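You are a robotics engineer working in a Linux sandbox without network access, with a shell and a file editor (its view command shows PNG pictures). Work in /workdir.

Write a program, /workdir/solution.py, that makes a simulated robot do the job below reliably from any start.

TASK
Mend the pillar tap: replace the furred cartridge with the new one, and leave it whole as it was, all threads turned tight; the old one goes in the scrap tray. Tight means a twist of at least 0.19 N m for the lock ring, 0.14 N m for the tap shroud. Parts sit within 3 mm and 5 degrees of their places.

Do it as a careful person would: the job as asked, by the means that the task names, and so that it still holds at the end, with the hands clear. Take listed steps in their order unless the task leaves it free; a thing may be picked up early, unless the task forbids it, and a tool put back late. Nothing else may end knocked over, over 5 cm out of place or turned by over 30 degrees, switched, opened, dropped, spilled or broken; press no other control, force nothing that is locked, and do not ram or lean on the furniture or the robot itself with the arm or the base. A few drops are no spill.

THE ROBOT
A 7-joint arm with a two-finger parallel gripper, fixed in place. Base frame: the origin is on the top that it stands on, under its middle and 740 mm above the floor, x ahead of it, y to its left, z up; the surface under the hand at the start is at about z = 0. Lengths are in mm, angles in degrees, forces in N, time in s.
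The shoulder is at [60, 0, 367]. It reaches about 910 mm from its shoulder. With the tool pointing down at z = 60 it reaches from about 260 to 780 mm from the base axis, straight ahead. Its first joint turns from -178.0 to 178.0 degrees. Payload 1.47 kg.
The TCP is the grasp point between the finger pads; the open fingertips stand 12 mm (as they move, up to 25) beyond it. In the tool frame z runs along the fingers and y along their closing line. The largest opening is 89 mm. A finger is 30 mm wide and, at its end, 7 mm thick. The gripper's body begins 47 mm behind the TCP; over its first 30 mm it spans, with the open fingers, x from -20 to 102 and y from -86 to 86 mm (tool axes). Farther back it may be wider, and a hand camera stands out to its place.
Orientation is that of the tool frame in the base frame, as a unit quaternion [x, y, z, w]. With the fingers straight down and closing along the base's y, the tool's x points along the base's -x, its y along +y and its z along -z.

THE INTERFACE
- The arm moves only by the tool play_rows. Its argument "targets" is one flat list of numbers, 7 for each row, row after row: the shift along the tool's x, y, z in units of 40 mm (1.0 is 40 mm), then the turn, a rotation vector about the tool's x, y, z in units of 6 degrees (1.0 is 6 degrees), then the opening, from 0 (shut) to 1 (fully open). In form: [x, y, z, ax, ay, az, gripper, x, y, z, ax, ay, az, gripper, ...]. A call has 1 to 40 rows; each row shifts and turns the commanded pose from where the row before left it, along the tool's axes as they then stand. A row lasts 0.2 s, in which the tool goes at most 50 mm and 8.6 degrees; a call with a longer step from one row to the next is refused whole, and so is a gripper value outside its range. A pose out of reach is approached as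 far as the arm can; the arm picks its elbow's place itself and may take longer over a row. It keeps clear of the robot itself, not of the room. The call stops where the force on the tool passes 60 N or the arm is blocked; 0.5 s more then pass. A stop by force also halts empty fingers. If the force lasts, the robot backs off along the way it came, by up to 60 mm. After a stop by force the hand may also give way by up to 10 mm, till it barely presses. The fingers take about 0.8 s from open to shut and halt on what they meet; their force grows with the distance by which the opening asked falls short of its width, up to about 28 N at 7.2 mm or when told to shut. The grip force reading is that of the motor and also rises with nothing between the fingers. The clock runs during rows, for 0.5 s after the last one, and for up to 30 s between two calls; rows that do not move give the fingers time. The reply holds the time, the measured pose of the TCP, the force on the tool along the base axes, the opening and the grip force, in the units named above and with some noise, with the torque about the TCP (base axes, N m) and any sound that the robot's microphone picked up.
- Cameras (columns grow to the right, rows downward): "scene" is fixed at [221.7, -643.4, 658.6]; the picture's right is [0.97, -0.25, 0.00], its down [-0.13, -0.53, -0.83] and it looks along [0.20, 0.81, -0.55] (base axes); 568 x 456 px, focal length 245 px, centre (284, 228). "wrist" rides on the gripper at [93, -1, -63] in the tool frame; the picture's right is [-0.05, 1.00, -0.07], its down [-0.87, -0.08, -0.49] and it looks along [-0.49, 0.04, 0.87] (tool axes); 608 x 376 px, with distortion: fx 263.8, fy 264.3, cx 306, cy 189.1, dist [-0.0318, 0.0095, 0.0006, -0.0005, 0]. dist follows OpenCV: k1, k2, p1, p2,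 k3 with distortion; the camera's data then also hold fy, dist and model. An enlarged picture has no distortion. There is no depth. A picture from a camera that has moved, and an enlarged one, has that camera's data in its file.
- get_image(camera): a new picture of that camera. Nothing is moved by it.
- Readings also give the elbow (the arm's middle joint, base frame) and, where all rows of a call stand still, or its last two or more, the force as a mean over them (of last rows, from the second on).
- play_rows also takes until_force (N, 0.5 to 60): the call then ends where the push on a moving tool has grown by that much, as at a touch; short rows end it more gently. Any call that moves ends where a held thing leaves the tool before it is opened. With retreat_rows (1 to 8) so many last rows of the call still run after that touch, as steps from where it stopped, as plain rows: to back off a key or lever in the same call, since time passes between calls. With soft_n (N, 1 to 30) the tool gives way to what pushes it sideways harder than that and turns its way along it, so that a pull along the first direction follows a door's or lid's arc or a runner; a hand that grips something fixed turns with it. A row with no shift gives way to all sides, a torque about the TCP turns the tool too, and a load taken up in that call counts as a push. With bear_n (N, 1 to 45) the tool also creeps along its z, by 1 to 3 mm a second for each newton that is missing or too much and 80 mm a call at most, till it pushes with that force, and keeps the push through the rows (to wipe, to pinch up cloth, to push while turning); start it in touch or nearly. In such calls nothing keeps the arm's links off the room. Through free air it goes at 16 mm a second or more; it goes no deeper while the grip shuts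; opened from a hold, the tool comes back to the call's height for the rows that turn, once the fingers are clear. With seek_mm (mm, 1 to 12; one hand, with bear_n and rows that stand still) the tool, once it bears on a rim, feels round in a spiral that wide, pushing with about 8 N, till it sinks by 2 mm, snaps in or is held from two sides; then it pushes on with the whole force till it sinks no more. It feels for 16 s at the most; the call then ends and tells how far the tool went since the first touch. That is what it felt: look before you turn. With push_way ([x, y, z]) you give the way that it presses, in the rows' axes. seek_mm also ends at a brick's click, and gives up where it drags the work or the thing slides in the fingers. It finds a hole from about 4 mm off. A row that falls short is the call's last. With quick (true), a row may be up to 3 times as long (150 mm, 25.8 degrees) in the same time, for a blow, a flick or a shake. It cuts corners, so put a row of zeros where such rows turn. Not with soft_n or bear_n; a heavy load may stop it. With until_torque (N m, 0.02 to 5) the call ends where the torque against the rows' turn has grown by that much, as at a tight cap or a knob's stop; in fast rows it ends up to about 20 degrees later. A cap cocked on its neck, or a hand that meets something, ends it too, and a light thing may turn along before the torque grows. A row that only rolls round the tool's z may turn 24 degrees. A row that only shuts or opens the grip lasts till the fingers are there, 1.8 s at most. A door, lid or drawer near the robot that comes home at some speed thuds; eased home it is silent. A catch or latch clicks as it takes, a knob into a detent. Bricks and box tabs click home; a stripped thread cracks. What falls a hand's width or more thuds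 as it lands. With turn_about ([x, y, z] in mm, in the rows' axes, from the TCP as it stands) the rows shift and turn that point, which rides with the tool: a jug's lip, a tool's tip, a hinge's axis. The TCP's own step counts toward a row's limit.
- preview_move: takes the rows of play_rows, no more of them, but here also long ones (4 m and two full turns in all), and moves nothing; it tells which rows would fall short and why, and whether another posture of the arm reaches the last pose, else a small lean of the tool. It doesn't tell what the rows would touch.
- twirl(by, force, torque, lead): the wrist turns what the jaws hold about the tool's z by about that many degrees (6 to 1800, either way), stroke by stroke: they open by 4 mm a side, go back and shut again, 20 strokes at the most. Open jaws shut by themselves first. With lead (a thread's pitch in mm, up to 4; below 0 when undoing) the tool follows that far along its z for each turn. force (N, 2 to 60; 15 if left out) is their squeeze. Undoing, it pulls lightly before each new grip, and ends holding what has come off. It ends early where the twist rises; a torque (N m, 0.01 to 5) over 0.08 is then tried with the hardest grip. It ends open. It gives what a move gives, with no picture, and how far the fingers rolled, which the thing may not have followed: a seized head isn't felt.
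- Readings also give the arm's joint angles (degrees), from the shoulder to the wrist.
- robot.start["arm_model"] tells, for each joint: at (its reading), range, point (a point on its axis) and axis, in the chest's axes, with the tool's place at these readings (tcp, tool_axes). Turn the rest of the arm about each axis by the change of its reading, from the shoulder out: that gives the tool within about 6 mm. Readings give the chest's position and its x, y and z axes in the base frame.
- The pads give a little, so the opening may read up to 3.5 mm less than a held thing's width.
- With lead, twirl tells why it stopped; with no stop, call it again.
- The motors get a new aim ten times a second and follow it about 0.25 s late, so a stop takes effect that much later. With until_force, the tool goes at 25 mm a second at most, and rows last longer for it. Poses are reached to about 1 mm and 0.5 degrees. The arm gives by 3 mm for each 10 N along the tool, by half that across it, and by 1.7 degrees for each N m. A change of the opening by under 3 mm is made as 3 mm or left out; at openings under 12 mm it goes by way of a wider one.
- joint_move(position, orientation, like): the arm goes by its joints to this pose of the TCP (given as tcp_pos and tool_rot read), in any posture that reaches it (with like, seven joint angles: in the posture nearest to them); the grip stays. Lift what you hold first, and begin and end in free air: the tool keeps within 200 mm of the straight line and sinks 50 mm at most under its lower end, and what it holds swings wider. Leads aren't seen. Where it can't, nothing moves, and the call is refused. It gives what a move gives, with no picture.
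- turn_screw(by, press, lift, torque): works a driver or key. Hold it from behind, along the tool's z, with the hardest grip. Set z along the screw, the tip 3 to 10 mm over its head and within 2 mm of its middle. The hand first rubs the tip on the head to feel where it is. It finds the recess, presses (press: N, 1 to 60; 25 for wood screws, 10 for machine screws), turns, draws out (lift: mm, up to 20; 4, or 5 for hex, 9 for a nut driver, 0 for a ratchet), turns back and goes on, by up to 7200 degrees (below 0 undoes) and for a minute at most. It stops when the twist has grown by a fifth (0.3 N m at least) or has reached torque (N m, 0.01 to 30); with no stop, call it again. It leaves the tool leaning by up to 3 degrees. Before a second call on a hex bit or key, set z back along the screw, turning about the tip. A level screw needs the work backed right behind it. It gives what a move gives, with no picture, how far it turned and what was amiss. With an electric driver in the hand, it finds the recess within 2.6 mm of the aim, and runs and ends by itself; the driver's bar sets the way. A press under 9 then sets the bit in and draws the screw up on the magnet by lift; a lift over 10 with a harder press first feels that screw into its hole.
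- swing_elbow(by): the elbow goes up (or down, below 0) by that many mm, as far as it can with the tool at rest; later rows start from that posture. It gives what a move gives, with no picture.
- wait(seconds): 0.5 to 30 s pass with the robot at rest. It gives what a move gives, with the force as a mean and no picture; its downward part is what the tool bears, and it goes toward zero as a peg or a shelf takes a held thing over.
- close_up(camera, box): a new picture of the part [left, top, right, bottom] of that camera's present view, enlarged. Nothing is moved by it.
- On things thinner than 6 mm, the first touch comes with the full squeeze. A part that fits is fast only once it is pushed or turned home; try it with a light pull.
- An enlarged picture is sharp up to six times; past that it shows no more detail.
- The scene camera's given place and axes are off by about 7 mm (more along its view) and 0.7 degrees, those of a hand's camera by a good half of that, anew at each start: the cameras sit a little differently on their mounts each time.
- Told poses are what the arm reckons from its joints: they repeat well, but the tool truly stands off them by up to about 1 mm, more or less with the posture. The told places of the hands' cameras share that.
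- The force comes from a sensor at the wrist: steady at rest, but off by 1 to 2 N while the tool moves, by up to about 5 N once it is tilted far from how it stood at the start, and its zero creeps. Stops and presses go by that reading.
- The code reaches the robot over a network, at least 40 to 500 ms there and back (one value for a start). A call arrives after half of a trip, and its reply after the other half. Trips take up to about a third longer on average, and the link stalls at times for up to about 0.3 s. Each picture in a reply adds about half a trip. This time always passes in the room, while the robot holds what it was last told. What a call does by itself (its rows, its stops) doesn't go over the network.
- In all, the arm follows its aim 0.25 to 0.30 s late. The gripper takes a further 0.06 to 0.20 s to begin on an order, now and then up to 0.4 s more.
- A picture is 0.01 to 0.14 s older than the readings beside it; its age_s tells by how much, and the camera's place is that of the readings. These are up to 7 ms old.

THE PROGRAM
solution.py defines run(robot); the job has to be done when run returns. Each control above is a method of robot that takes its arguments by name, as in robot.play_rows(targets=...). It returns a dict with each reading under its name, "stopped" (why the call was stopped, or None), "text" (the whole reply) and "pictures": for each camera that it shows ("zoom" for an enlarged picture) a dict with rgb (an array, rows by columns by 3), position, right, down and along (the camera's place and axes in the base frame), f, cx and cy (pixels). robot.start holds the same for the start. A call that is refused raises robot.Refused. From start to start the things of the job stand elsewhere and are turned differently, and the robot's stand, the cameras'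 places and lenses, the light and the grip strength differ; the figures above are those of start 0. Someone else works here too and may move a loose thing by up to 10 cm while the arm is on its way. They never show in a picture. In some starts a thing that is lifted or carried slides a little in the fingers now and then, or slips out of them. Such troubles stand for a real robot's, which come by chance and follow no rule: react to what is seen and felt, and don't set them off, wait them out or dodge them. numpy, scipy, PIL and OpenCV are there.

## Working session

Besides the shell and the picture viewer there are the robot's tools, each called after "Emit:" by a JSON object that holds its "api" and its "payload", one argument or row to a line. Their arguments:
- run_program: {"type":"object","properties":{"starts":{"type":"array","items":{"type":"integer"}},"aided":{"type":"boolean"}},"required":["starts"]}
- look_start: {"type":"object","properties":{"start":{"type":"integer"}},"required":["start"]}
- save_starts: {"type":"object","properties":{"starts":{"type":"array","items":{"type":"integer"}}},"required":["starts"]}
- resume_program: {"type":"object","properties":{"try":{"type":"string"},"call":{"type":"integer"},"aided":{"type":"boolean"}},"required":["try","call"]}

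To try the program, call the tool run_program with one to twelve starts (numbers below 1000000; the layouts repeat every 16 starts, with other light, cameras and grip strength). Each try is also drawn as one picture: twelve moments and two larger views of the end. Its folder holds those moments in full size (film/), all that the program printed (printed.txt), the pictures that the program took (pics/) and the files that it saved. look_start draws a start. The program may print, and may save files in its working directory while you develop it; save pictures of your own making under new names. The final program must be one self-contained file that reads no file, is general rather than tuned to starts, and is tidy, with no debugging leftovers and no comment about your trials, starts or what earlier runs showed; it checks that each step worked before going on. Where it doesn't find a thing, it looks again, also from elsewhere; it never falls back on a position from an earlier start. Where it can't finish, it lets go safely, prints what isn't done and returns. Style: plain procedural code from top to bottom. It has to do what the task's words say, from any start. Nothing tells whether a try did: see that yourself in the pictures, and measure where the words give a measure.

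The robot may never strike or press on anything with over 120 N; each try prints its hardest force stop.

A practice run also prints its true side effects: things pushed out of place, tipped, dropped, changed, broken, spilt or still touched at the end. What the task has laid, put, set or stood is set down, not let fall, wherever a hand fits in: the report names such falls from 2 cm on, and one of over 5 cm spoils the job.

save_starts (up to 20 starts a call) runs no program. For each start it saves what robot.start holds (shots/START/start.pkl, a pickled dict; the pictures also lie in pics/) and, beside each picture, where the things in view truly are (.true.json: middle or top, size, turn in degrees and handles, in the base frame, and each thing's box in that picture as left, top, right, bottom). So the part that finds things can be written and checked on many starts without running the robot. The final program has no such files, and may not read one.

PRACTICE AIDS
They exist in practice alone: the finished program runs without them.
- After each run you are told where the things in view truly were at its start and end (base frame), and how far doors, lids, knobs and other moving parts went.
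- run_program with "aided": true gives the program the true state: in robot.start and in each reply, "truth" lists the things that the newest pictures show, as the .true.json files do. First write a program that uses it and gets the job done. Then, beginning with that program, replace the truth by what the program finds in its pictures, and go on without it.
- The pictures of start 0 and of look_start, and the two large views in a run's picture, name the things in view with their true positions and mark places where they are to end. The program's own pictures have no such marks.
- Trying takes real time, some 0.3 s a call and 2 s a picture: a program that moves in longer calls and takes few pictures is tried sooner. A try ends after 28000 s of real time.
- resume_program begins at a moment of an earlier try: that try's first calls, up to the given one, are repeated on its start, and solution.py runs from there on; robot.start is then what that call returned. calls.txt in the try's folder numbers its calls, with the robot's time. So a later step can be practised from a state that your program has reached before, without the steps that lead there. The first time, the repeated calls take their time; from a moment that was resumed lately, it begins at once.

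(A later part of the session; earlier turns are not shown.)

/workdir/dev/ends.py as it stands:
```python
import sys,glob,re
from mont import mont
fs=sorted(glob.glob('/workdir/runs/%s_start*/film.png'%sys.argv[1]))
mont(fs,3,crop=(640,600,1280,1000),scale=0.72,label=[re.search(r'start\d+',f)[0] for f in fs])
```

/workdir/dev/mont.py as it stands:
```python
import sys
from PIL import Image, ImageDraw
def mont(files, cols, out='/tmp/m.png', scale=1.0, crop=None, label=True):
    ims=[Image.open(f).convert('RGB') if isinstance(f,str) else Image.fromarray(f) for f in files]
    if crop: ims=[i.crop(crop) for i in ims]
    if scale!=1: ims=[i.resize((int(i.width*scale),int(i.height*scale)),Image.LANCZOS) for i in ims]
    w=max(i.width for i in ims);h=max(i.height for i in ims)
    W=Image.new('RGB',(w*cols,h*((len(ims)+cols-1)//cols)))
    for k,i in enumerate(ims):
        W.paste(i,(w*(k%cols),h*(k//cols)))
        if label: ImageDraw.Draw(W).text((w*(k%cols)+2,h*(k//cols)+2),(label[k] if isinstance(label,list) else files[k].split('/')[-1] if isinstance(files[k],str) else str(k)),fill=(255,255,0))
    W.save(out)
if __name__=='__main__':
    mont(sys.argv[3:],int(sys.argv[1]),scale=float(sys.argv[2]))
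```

View /tmp/m.png

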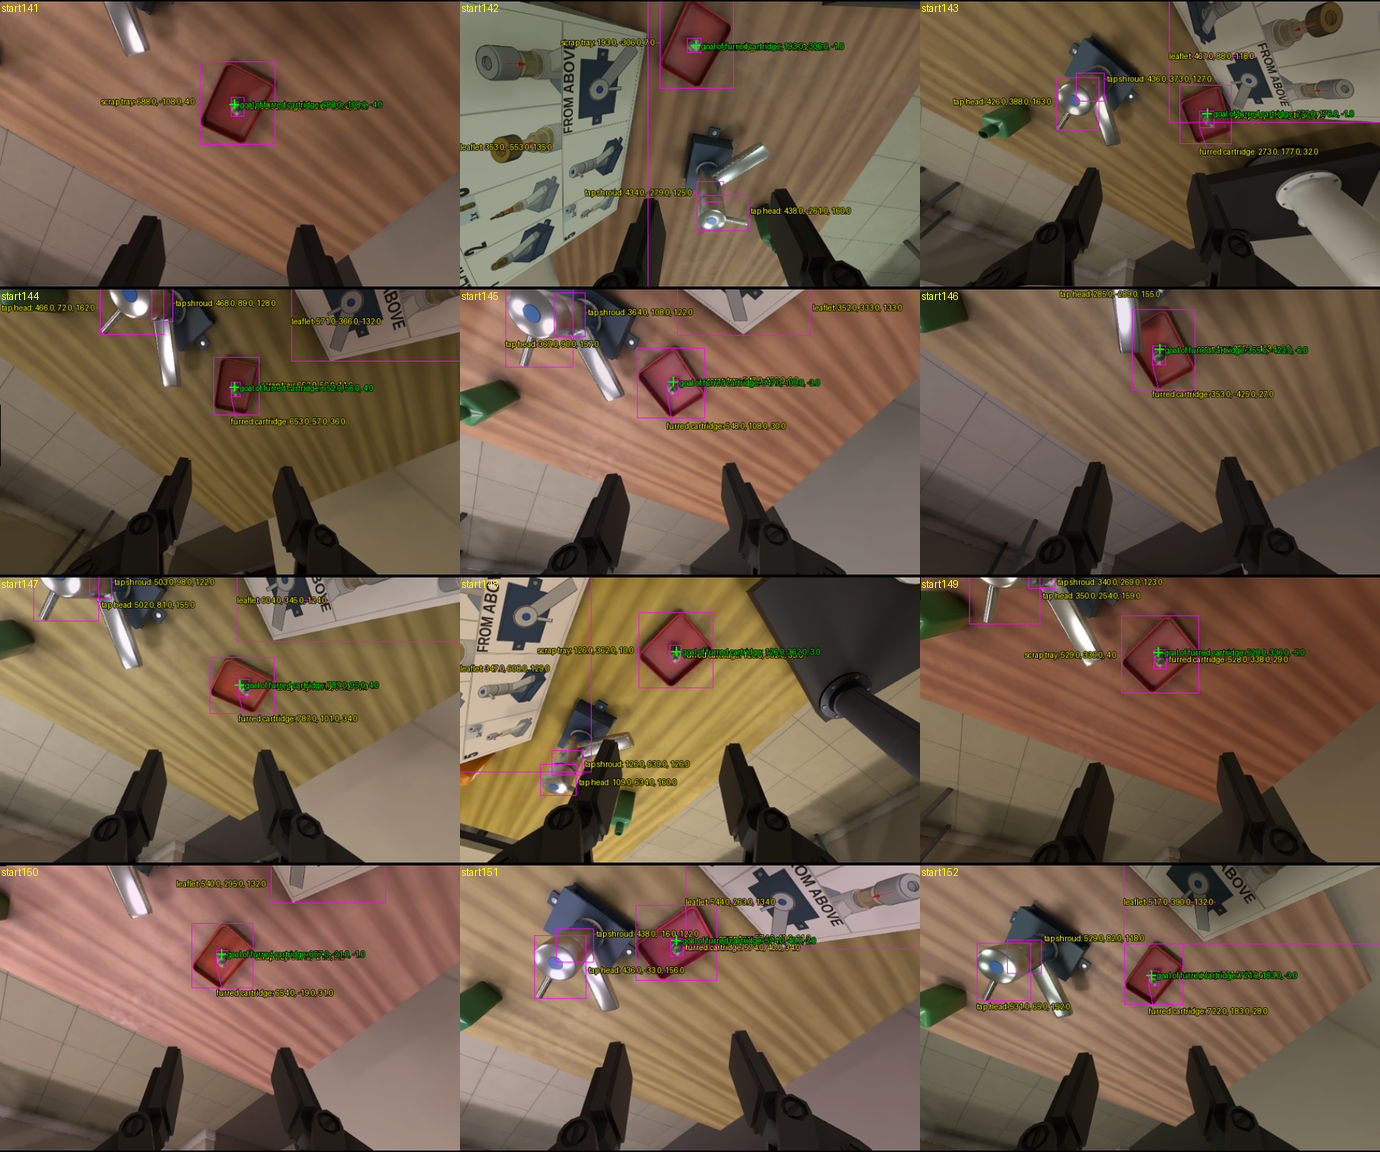

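Emit:
{"api": "run_program", "payload": {
  "starts": [153,154,155,156,157,158,159,160,161,162,163,164]
}}

```text
start 153: the program ran to its end; ended at 1063 s after 558 calls; force stops 0; side effects: none; picture: runs/056_start153/film.png
truly, at the start (base frame, mm): new cartridge middle [494.0, 367.0, 30.0], turned -50.0 degrees; tap shroud middle [505.0, 270.0, 120.0], turned -141.0 degrees; tap head middle [508.0, 254.0, 152.0], turned 11.0 degrees; scrap tray top [717.0, 214.0, 4.0], turned 22.0 degrees; shampoo flask middle [381.0, 4.0, 60.0], turned 47.0 degrees; hand wash flask middle [241.0, 388.0, 60.0], turned 48.0 degrees
truly, at the end (base frame, mm): tap shroud middle [505.0, 270.0, 119.0], turned -45.0 degrees; tap head middle [508.0, 254.0, 152.0], turned 11.0 degrees; furred cartridge middle [717.0, 214.0, 34.0], turned 9.0 degrees; scrap tray top [717.0, 214.0, 4.0], turned 22.0 degrees; scrap tray middle [717.0, 214.0, 13.0], turned 22.0 degrees; leaflet middle [576.0, 571.0, 140.0], turned 3.0 degrees
Trying again, as the head is no longer where it was
The tap is mended.

start 154: the program ran to its end; ended at 894 s after 497 calls; force stops 0; side effects: none; picture: runs/056_start154/film.png
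truly, at the start (base frame, mm): new cartridge middle [405.0, 153.0, 22.0], turned 162.0 degrees; tap shroud middle [470.0, 264.0, 111.0], turned 101.0 degrees; tap head middle [474.0, 248.0, 143.0], turned 13.0 degrees; scrap tray top [742.0, 305.0, -4.0], turned 30.0 degrees; leaflet middle [496.0, 482.0, 116.0], turned 14.0 degrees
truly, at the end (base frame, mm): tap shroud middle [470.0, 264.0, 111.0], turned 40.0 degrees; tap head middle [474.0, 248.0, 143.0], turned 14.0 degrees; furred cartridge middle [738.0, 300.0, 26.0], turned -104.0 degrees; scrap tray top [742.0, 305.0, -4.0], turned 30.0 degrees; scrap tray middle [742.0, 305.0, 4.0], turned 30.0 degrees; leaflet middle [496.0, 482.0, 116.0], turned 14.0 degrees; shampoo flask middle [400.0, 51.0, 52.0], turned 18.0 degrees
The tap is mended.

start 155: the program ran to its end; ended at 1033 s after 524 calls; force stops 0; side effects: none; picture: runs/056_start155/film.png
truly, at the start (base frame, mm): new cartridge middle [615.0, -55.0, 33.0], turned 151.0 degrees; tap shroud middle [501.0, -100.0, 135.0], turned -12.0 degrees; tap head middle [498.0, -118.0, 172.0], turned -12.0 degrees; scrap tray top [779.0, -225.0, 3.0], turned -167.0 degrees; shampoo flask middle [286.0, -312.0, 59.0], turned 20.0 degrees
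truly, at the end (base frame, mm): tap shroud middle [501.0, -100.0, 135.0], turned -143.0 degrees; tap head middle [498.0, -118.0, 172.0], turned -11.0 degrees; furred cartridge middle [766.0, -217.0, 37.0], turned -115.0 degrees; scrap tray top [779.0, -225.0, 3.0], turned -167.0 degrees; scrap tray middle [779.0, -225.0, 11.0], turned -167.0 degrees; leaflet middle [655.0, 88.0, 131.0], turned -12.0 degrees
The tap is mended.

start 156: the program ran to its end; ended at 1049 s after 591 calls; force stops 0; side effects: none; picture: runs/056_start156/film.png
truly, at the start (base frame, mm): new cartridge middle [784.0, 215.0, 31.0], turned -107.0 degrees; tap shroud middle [499.0, 175.0, 124.0], turned -157.0 degrees; tap head middle [502.0, 158.0, 157.0], turned 12.0 degrees; scrap tray top [676.0, 237.0, 4.0], turned 121.0 degrees; shampoo flask middle [397.0, -16.0, 60.0], turned 2.0 degrees
truly, at the end (base frame, mm): tap shroud middle [499.0, 175.0, 124.0], turned 116.0 degrees; tap head middle [502.0, 158.0, 157.0], turned 11.0 degrees; furred cartridge middle [674.0, 238.0, 35.0], turned -59.0 degrees; scrap tray top [676.0, 237.0, 4.0], turned 121.0 degrees; scrap tray middle [676.0, 237.0, 12.0], turned 121.0 degrees; leaflet middle [419.0, 461.0, 131.0], turned 8.0 degrees
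Trying again, as something is under the head
The tap is mended.

start 157: the program ran to its end; ended at 1093 s after 514 calls; force stops 0; side effects: none; picture: runs/056_start157/film.png
truly, at the start (base frame, mm): new cartridge middle [645.0, 12.0, 23.0], turned -178.0 degrees; tap shroud middle [461.0, 9.0, 114.0], turned -10.0 degrees; tap head middle [458.0, -8.0, 148.0], turned -10.0 degrees; scrap tray top [688.0, -108.0, -4.0], turned 90.0 degrees; leaflet middle [596.0, 246.0, 118.0], turned -7.0 degrees; shampoo flask middle [259.0, -211.0, 52.0], turned -79.0 degrees; scrap tray middle [688.0, -108.0, 4.0], turned 90.0 degrees; hand wash flask middle [275.0, 231.0, 52.0], turned 3.0 degrees
truly, at the end (base frame, mm): tap shroud middle [461.0, 9.0, 114.0], turned 67.0 degrees; tap head middle [458.0, -8.0, 148.0], turned -10.0 degrees; furred cartridge middle [690.0, -108.0, 27.0], turned -101.0 degrees; scrap tray top [688.0, -108.0, -4.0], turned 90.0 degrees; scrap tray middle [688.0, -108.0, 4.0], turned 90.0 degrees; leaflet middle [596.0, 246.0, 118.0], turned -7.0 degrees
The tap is mended.

start 158: the program ran to its end; ended at 1260 s after 665 calls; force stops 0; side effects: none; picture: runs/056_start158/film.png
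truly, at the start (base frame, mm): new cartridge middle [315.0, -324.0, 28.0], turned -162.0 degrees; tap shroud middle [434.0, -279.0, 125.0], turned -155.0 degrees; tap head middle [437.0, -261.0, 160.0], turned 169.0 degrees; scrap tray top [192.0, -306.0, -1.0], turned 151.0 degrees; shampoo flask middle [601.0, -119.0, 55.0], turned -144.0 degrees; scrap tray middle [192.0, -306.0, 7.0], turned 151.0 degrees
truly, at the end (base frame, mm): tap shroud middle [434.0, -279.0, 125.0], turned 169.0 degrees; tap head middle [437.0, -261.0, 160.0], turned 169.0 degrees; furred cartridge middle [192.0, -306.0, 32.0], turned 178.0 degrees; scrap tray top [193.0, -307.0, -1.0], turned 151.0 degrees; scrap tray middle [193.0, -307.0, 7.0], turned 151.0 degrees; leaflet middle [353.0, -553.0, 135.0], turned 163.0 degrees
Trying again, as something is under the head
Trying again, as the new cartridge slipped
Trying again, as the lever does not point as it did
The tap is mended.

start 159: the program ran to its end; ended at 1023 s after 549 calls; force stops 0; side effects: none; picture: runs/056_start159/film.png
truly, at the start (base frame, mm): new cartridge middle [459.0, 294.0, 28.0], turned -40.0 degrees; tap shroud middle [436.0, 373.0, 127.0], turned -73.0 degrees; tap head middle [426.0, 388.0, 163.0], turned -148.0 degrees; scrap tray top [280.0, 351.0, -1.0], turned 83.0 degrees; scrap tray middle [280.0, 351.0, 7.0], turned 83.0 degrees
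truly, at the end (base frame, mm): tap shroud middle [436.0, 373.0, 127.0], turned -132.0 degrees; tap head middle [426.0, 388.0, 163.0], turned -148.0 degrees; furred cartridge middle [279.0, 349.0, 32.0], turned -75.0 degrees; scrap tray top [280.0, 351.0, -1.0], turned 83.0 degrees; scrap tray middle [280.0, 351.0, 7.0], turned 83.0 degrees; leaflet middle [466.0, 89.0, 118.0], turned -161.0 degrees; shampoo flask middle [422.0, 629.0, 55.0], turned -121.0 degrees
The tap is mended.

start 160: the program ran to its end; ended at 1126 s after 565 calls; force stops 0; side effects: none; picture: runs/056_start160/film.png
truly, at the start (base frame, mm): new cartridge middle [659.0, 115.0, 32.0], turned -107.0 degrees; tap shroud middle [468.0, 89.0, 128.0], turned 157.0 degrees; tap head middle [465.0, 72.0, 161.0], turned -10.0 degrees; scrap tray top [637.0, 31.0, 4.0], turned 170.0 degrees; shampoo flask middle [277.0, -57.0, 60.0], turned -4.0 degrees
truly, at the end (base frame, mm): tap shroud middle [468.0, 89.0, 127.0], turned 157.0 degrees; tap head middle [466.0, 72.0, 161.0], turned -9.0 degrees; furred cartridge middle [636.0, 32.0, 36.0], turned -50.0 degrees; scrap tray top [637.0, 31.0, 4.0], turned 170.0 degrees; scrap tray middle [637.0, 31.0, 12.0], turned 170.0 degrees; leaflet middle [571.0, 366.0, 133.0], turned -8.0 degrees
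Trying again, as the lock ring is no longer where it was
The tap is mended.

start 161: the program ran to its end; ended at 1140 s after 561 calls; force stops 0; side effects: none; picture: runs/056_start161/film.png
truly, at the start (base frame, mm): new cartridge middle [462.0, 184.0, 25.0], turned -49.0 degrees; tap shroud middle [364.0, 108.0, 122.0], turned 98.0 degrees; tap head middle [367.0, 91.0, 157.0], turned 10.0 degrees; scrap tray top [546.0, 108.0, -3.0], turned -14.0 degrees; leaflet middle [352.0, 333.0, 133.0], turned 12.0 degrees
truly, at the end (base frame, mm): tap shroud middle [364.0, 108.0, 122.0], turned 123.0 degrees; tap head middle [367.0, 90.0, 157.0], turned 9.0 degrees; furred cartridge middle [548.0, 108.0, 30.0], turned -28.0 degrees; scrap tray top [546.0, 108.0, -3.0], turned -14.0 degrees; scrap tray middle [546.0, 108.0, 6.0], turned -14.0 degrees; leaflet middle [352.0, 333.0, 133.0], turned 12.0 degrees
The tap is mended.

start 162: the program ran to its end; ended at 1154 s after 562 calls; force stops 0; side effects: none; picture: runs/056_start162/film.png
truly, at the start (base frame, mm): new cartridge middle [431.0, -306.0, 23.0], turned -110.0 degrees; tap shroud middle [297.0, -276.0, 119.0], turned -43.0 degrees; tap head middle [285.0, -289.0, 155.0], turned -43.0 degrees; scrap tray top [355.0, -423.0, -6.0], turned 124.0 degrees; leaflet middle [483.0, -51.0, 117.0], turned -48.0 degrees; hand wash flask middle [184.0, 66.0, 50.0], turned -11.0 degrees
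truly, at the end (base frame, mm): tap shroud middle [297.0, -276.0, 119.0], turned 82.0 degrees; tap head middle [285.0, -289.0, 155.0], turned -44.0 degrees; furred cartridge middle [353.0, -424.0, 27.0], turned -126.0 degrees; scrap tray top [355.0, -423.0, -6.0], turned 124.0 degrees; scrap tray middle [355.0, -423.0, 2.0], turned 124.0 degrees
The tap is mended.

start 163: the program ran to its end; ended at 1028 s after 559 calls; force stops 0; side effects: none; picture: runs/056_start163/film.png
truly, at the start (base frame, mm): new cartridge middle [657.0, 156.0, 31.0], turned -118.0 degrees; tap shroud middle [503.0, 98.0, 122.0], turned 159.0 degrees; tap head middle [502.0, 81.0, 155.0], turned -2.0 degrees; scrap tray top [787.0, 95.0, 4.0], turned 15.0 degrees; hand wash flask middle [285.0, 300.0, 60.0], turned 33.0 degrees; shampoo flask middle [382.0, -117.0, 60.0], turned -18.0 degrees
truly, at the end (base frame, mm): tap shroud middle [503.0, 98.0, 122.0], turned 23.0 degrees; tap head middle [502.0, 81.0, 155.0], turned -2.0 degrees; furred cartridge middle [788.0, 94.0, 34.0], turned -95.0 degrees; scrap tray top [787.0, 95.0, 4.0], turned 15.0 degrees; scrap tray middle [787.0, 95.0, 11.0], turned 15.0 degrees; leaflet middle [604.0, 345.0, 124.0], turned -15.0 degrees
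Trying again, as the head slipped
The tap is mended.

start 164: the program ran to its end; ended at 1057 s after 579 calls; force stops 0; side effects: none; picture: runs/056_start164/film.png
truly, at the start (base frame, mm): new cartridge middle [70.0, 599.0, 31.0], turned -175.0 degrees; tap shroud middle [126.0, 639.0, 126.0], turned -76.0 degrees; tap head middle [109.0, 634.0, 160.0], turned -76.0 degrees; scrap tray top [126.0, 362.0, 3.0], turned -88.0 degrees; scrap tray middle [126.0, 362.0, 10.0], turned -88.0 degrees; leaflet middle [347.0, 608.0, 129.0], turned -74.0 degrees
truly, at the end (base frame, mm): tap shroud middle [126.0, 639.0, 126.0], turned 50.0 degrees; tap head middle [109.0, 635.0, 160.0], turned -77.0 degrees; furred cartridge middle [126.0, 363.0, 35.0], turned -77.0 degrees; scrap tray top [126.0, 362.0, 3.0], turned -88.0 degrees; scrap tray middle [126.0, 362.0, 10.0], turned -88.0 degrees; leaflet middle [347.0, 608.0, 129.0], turned -74.0 degrees
The tap is mended.
```

```bash
cd /workdir; python3 dev/ends.py 056; cmp solution.py dev/final055.py && cmp solution.py runs/056_start164/solution.py && echo "final file = tested file"; grep -nE 'truth|open\(|pickle|_w\(|STAGED' solution.py; cat runs/05[56]_start*/printed.txt | sort | uniq -c | sort -rn; grep -lE 'slipped' runs/05[56]_start*/printed.txt | wc -l
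```

```text
final file = tested file
     24 The tap is mended.
      9 Trying again, as the new cartridge slipped
      5 Trying again, as the head slipped
      4 Trying again, as the lever does not point as it did
      3 Trying again, as something is under the head
      1 Trying again, as the shroud slipped
      1 Trying again, as the shroud is no longer where it was
      1 Trying again, as the lock ring slipped
      1 Trying again, as the lock ring is no longer where it was
      1 Trying again, as the head is no longer where it was
      1 Trying again, as something is under the shroud
6
```

View /tmp/m.png

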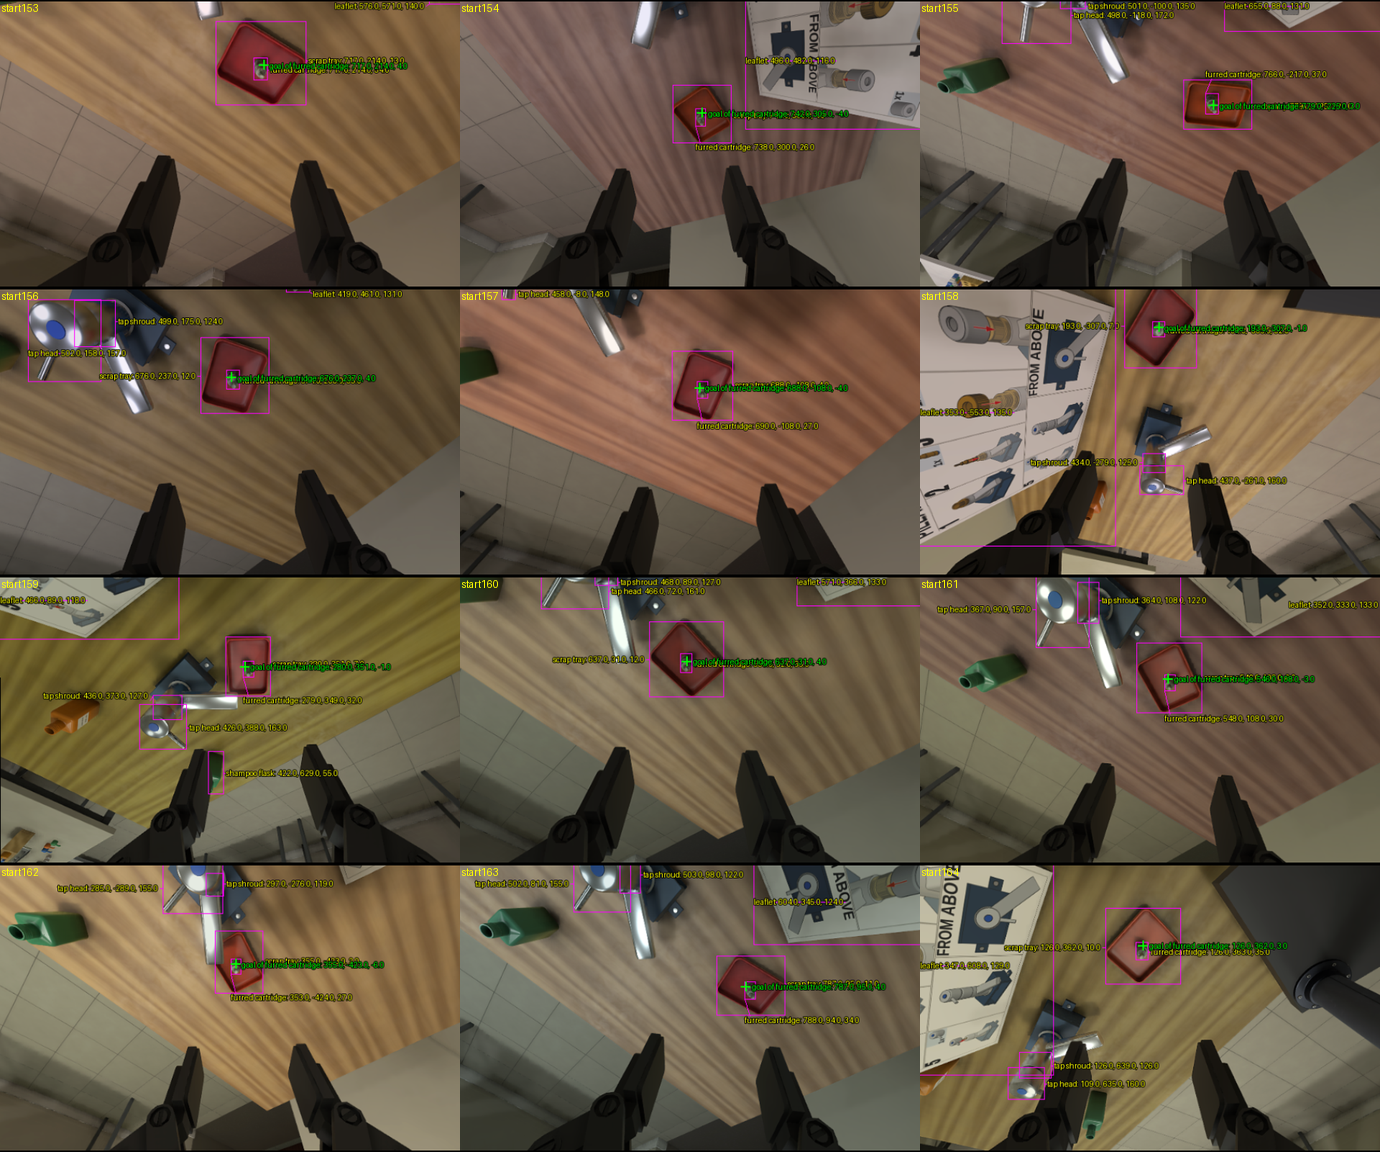

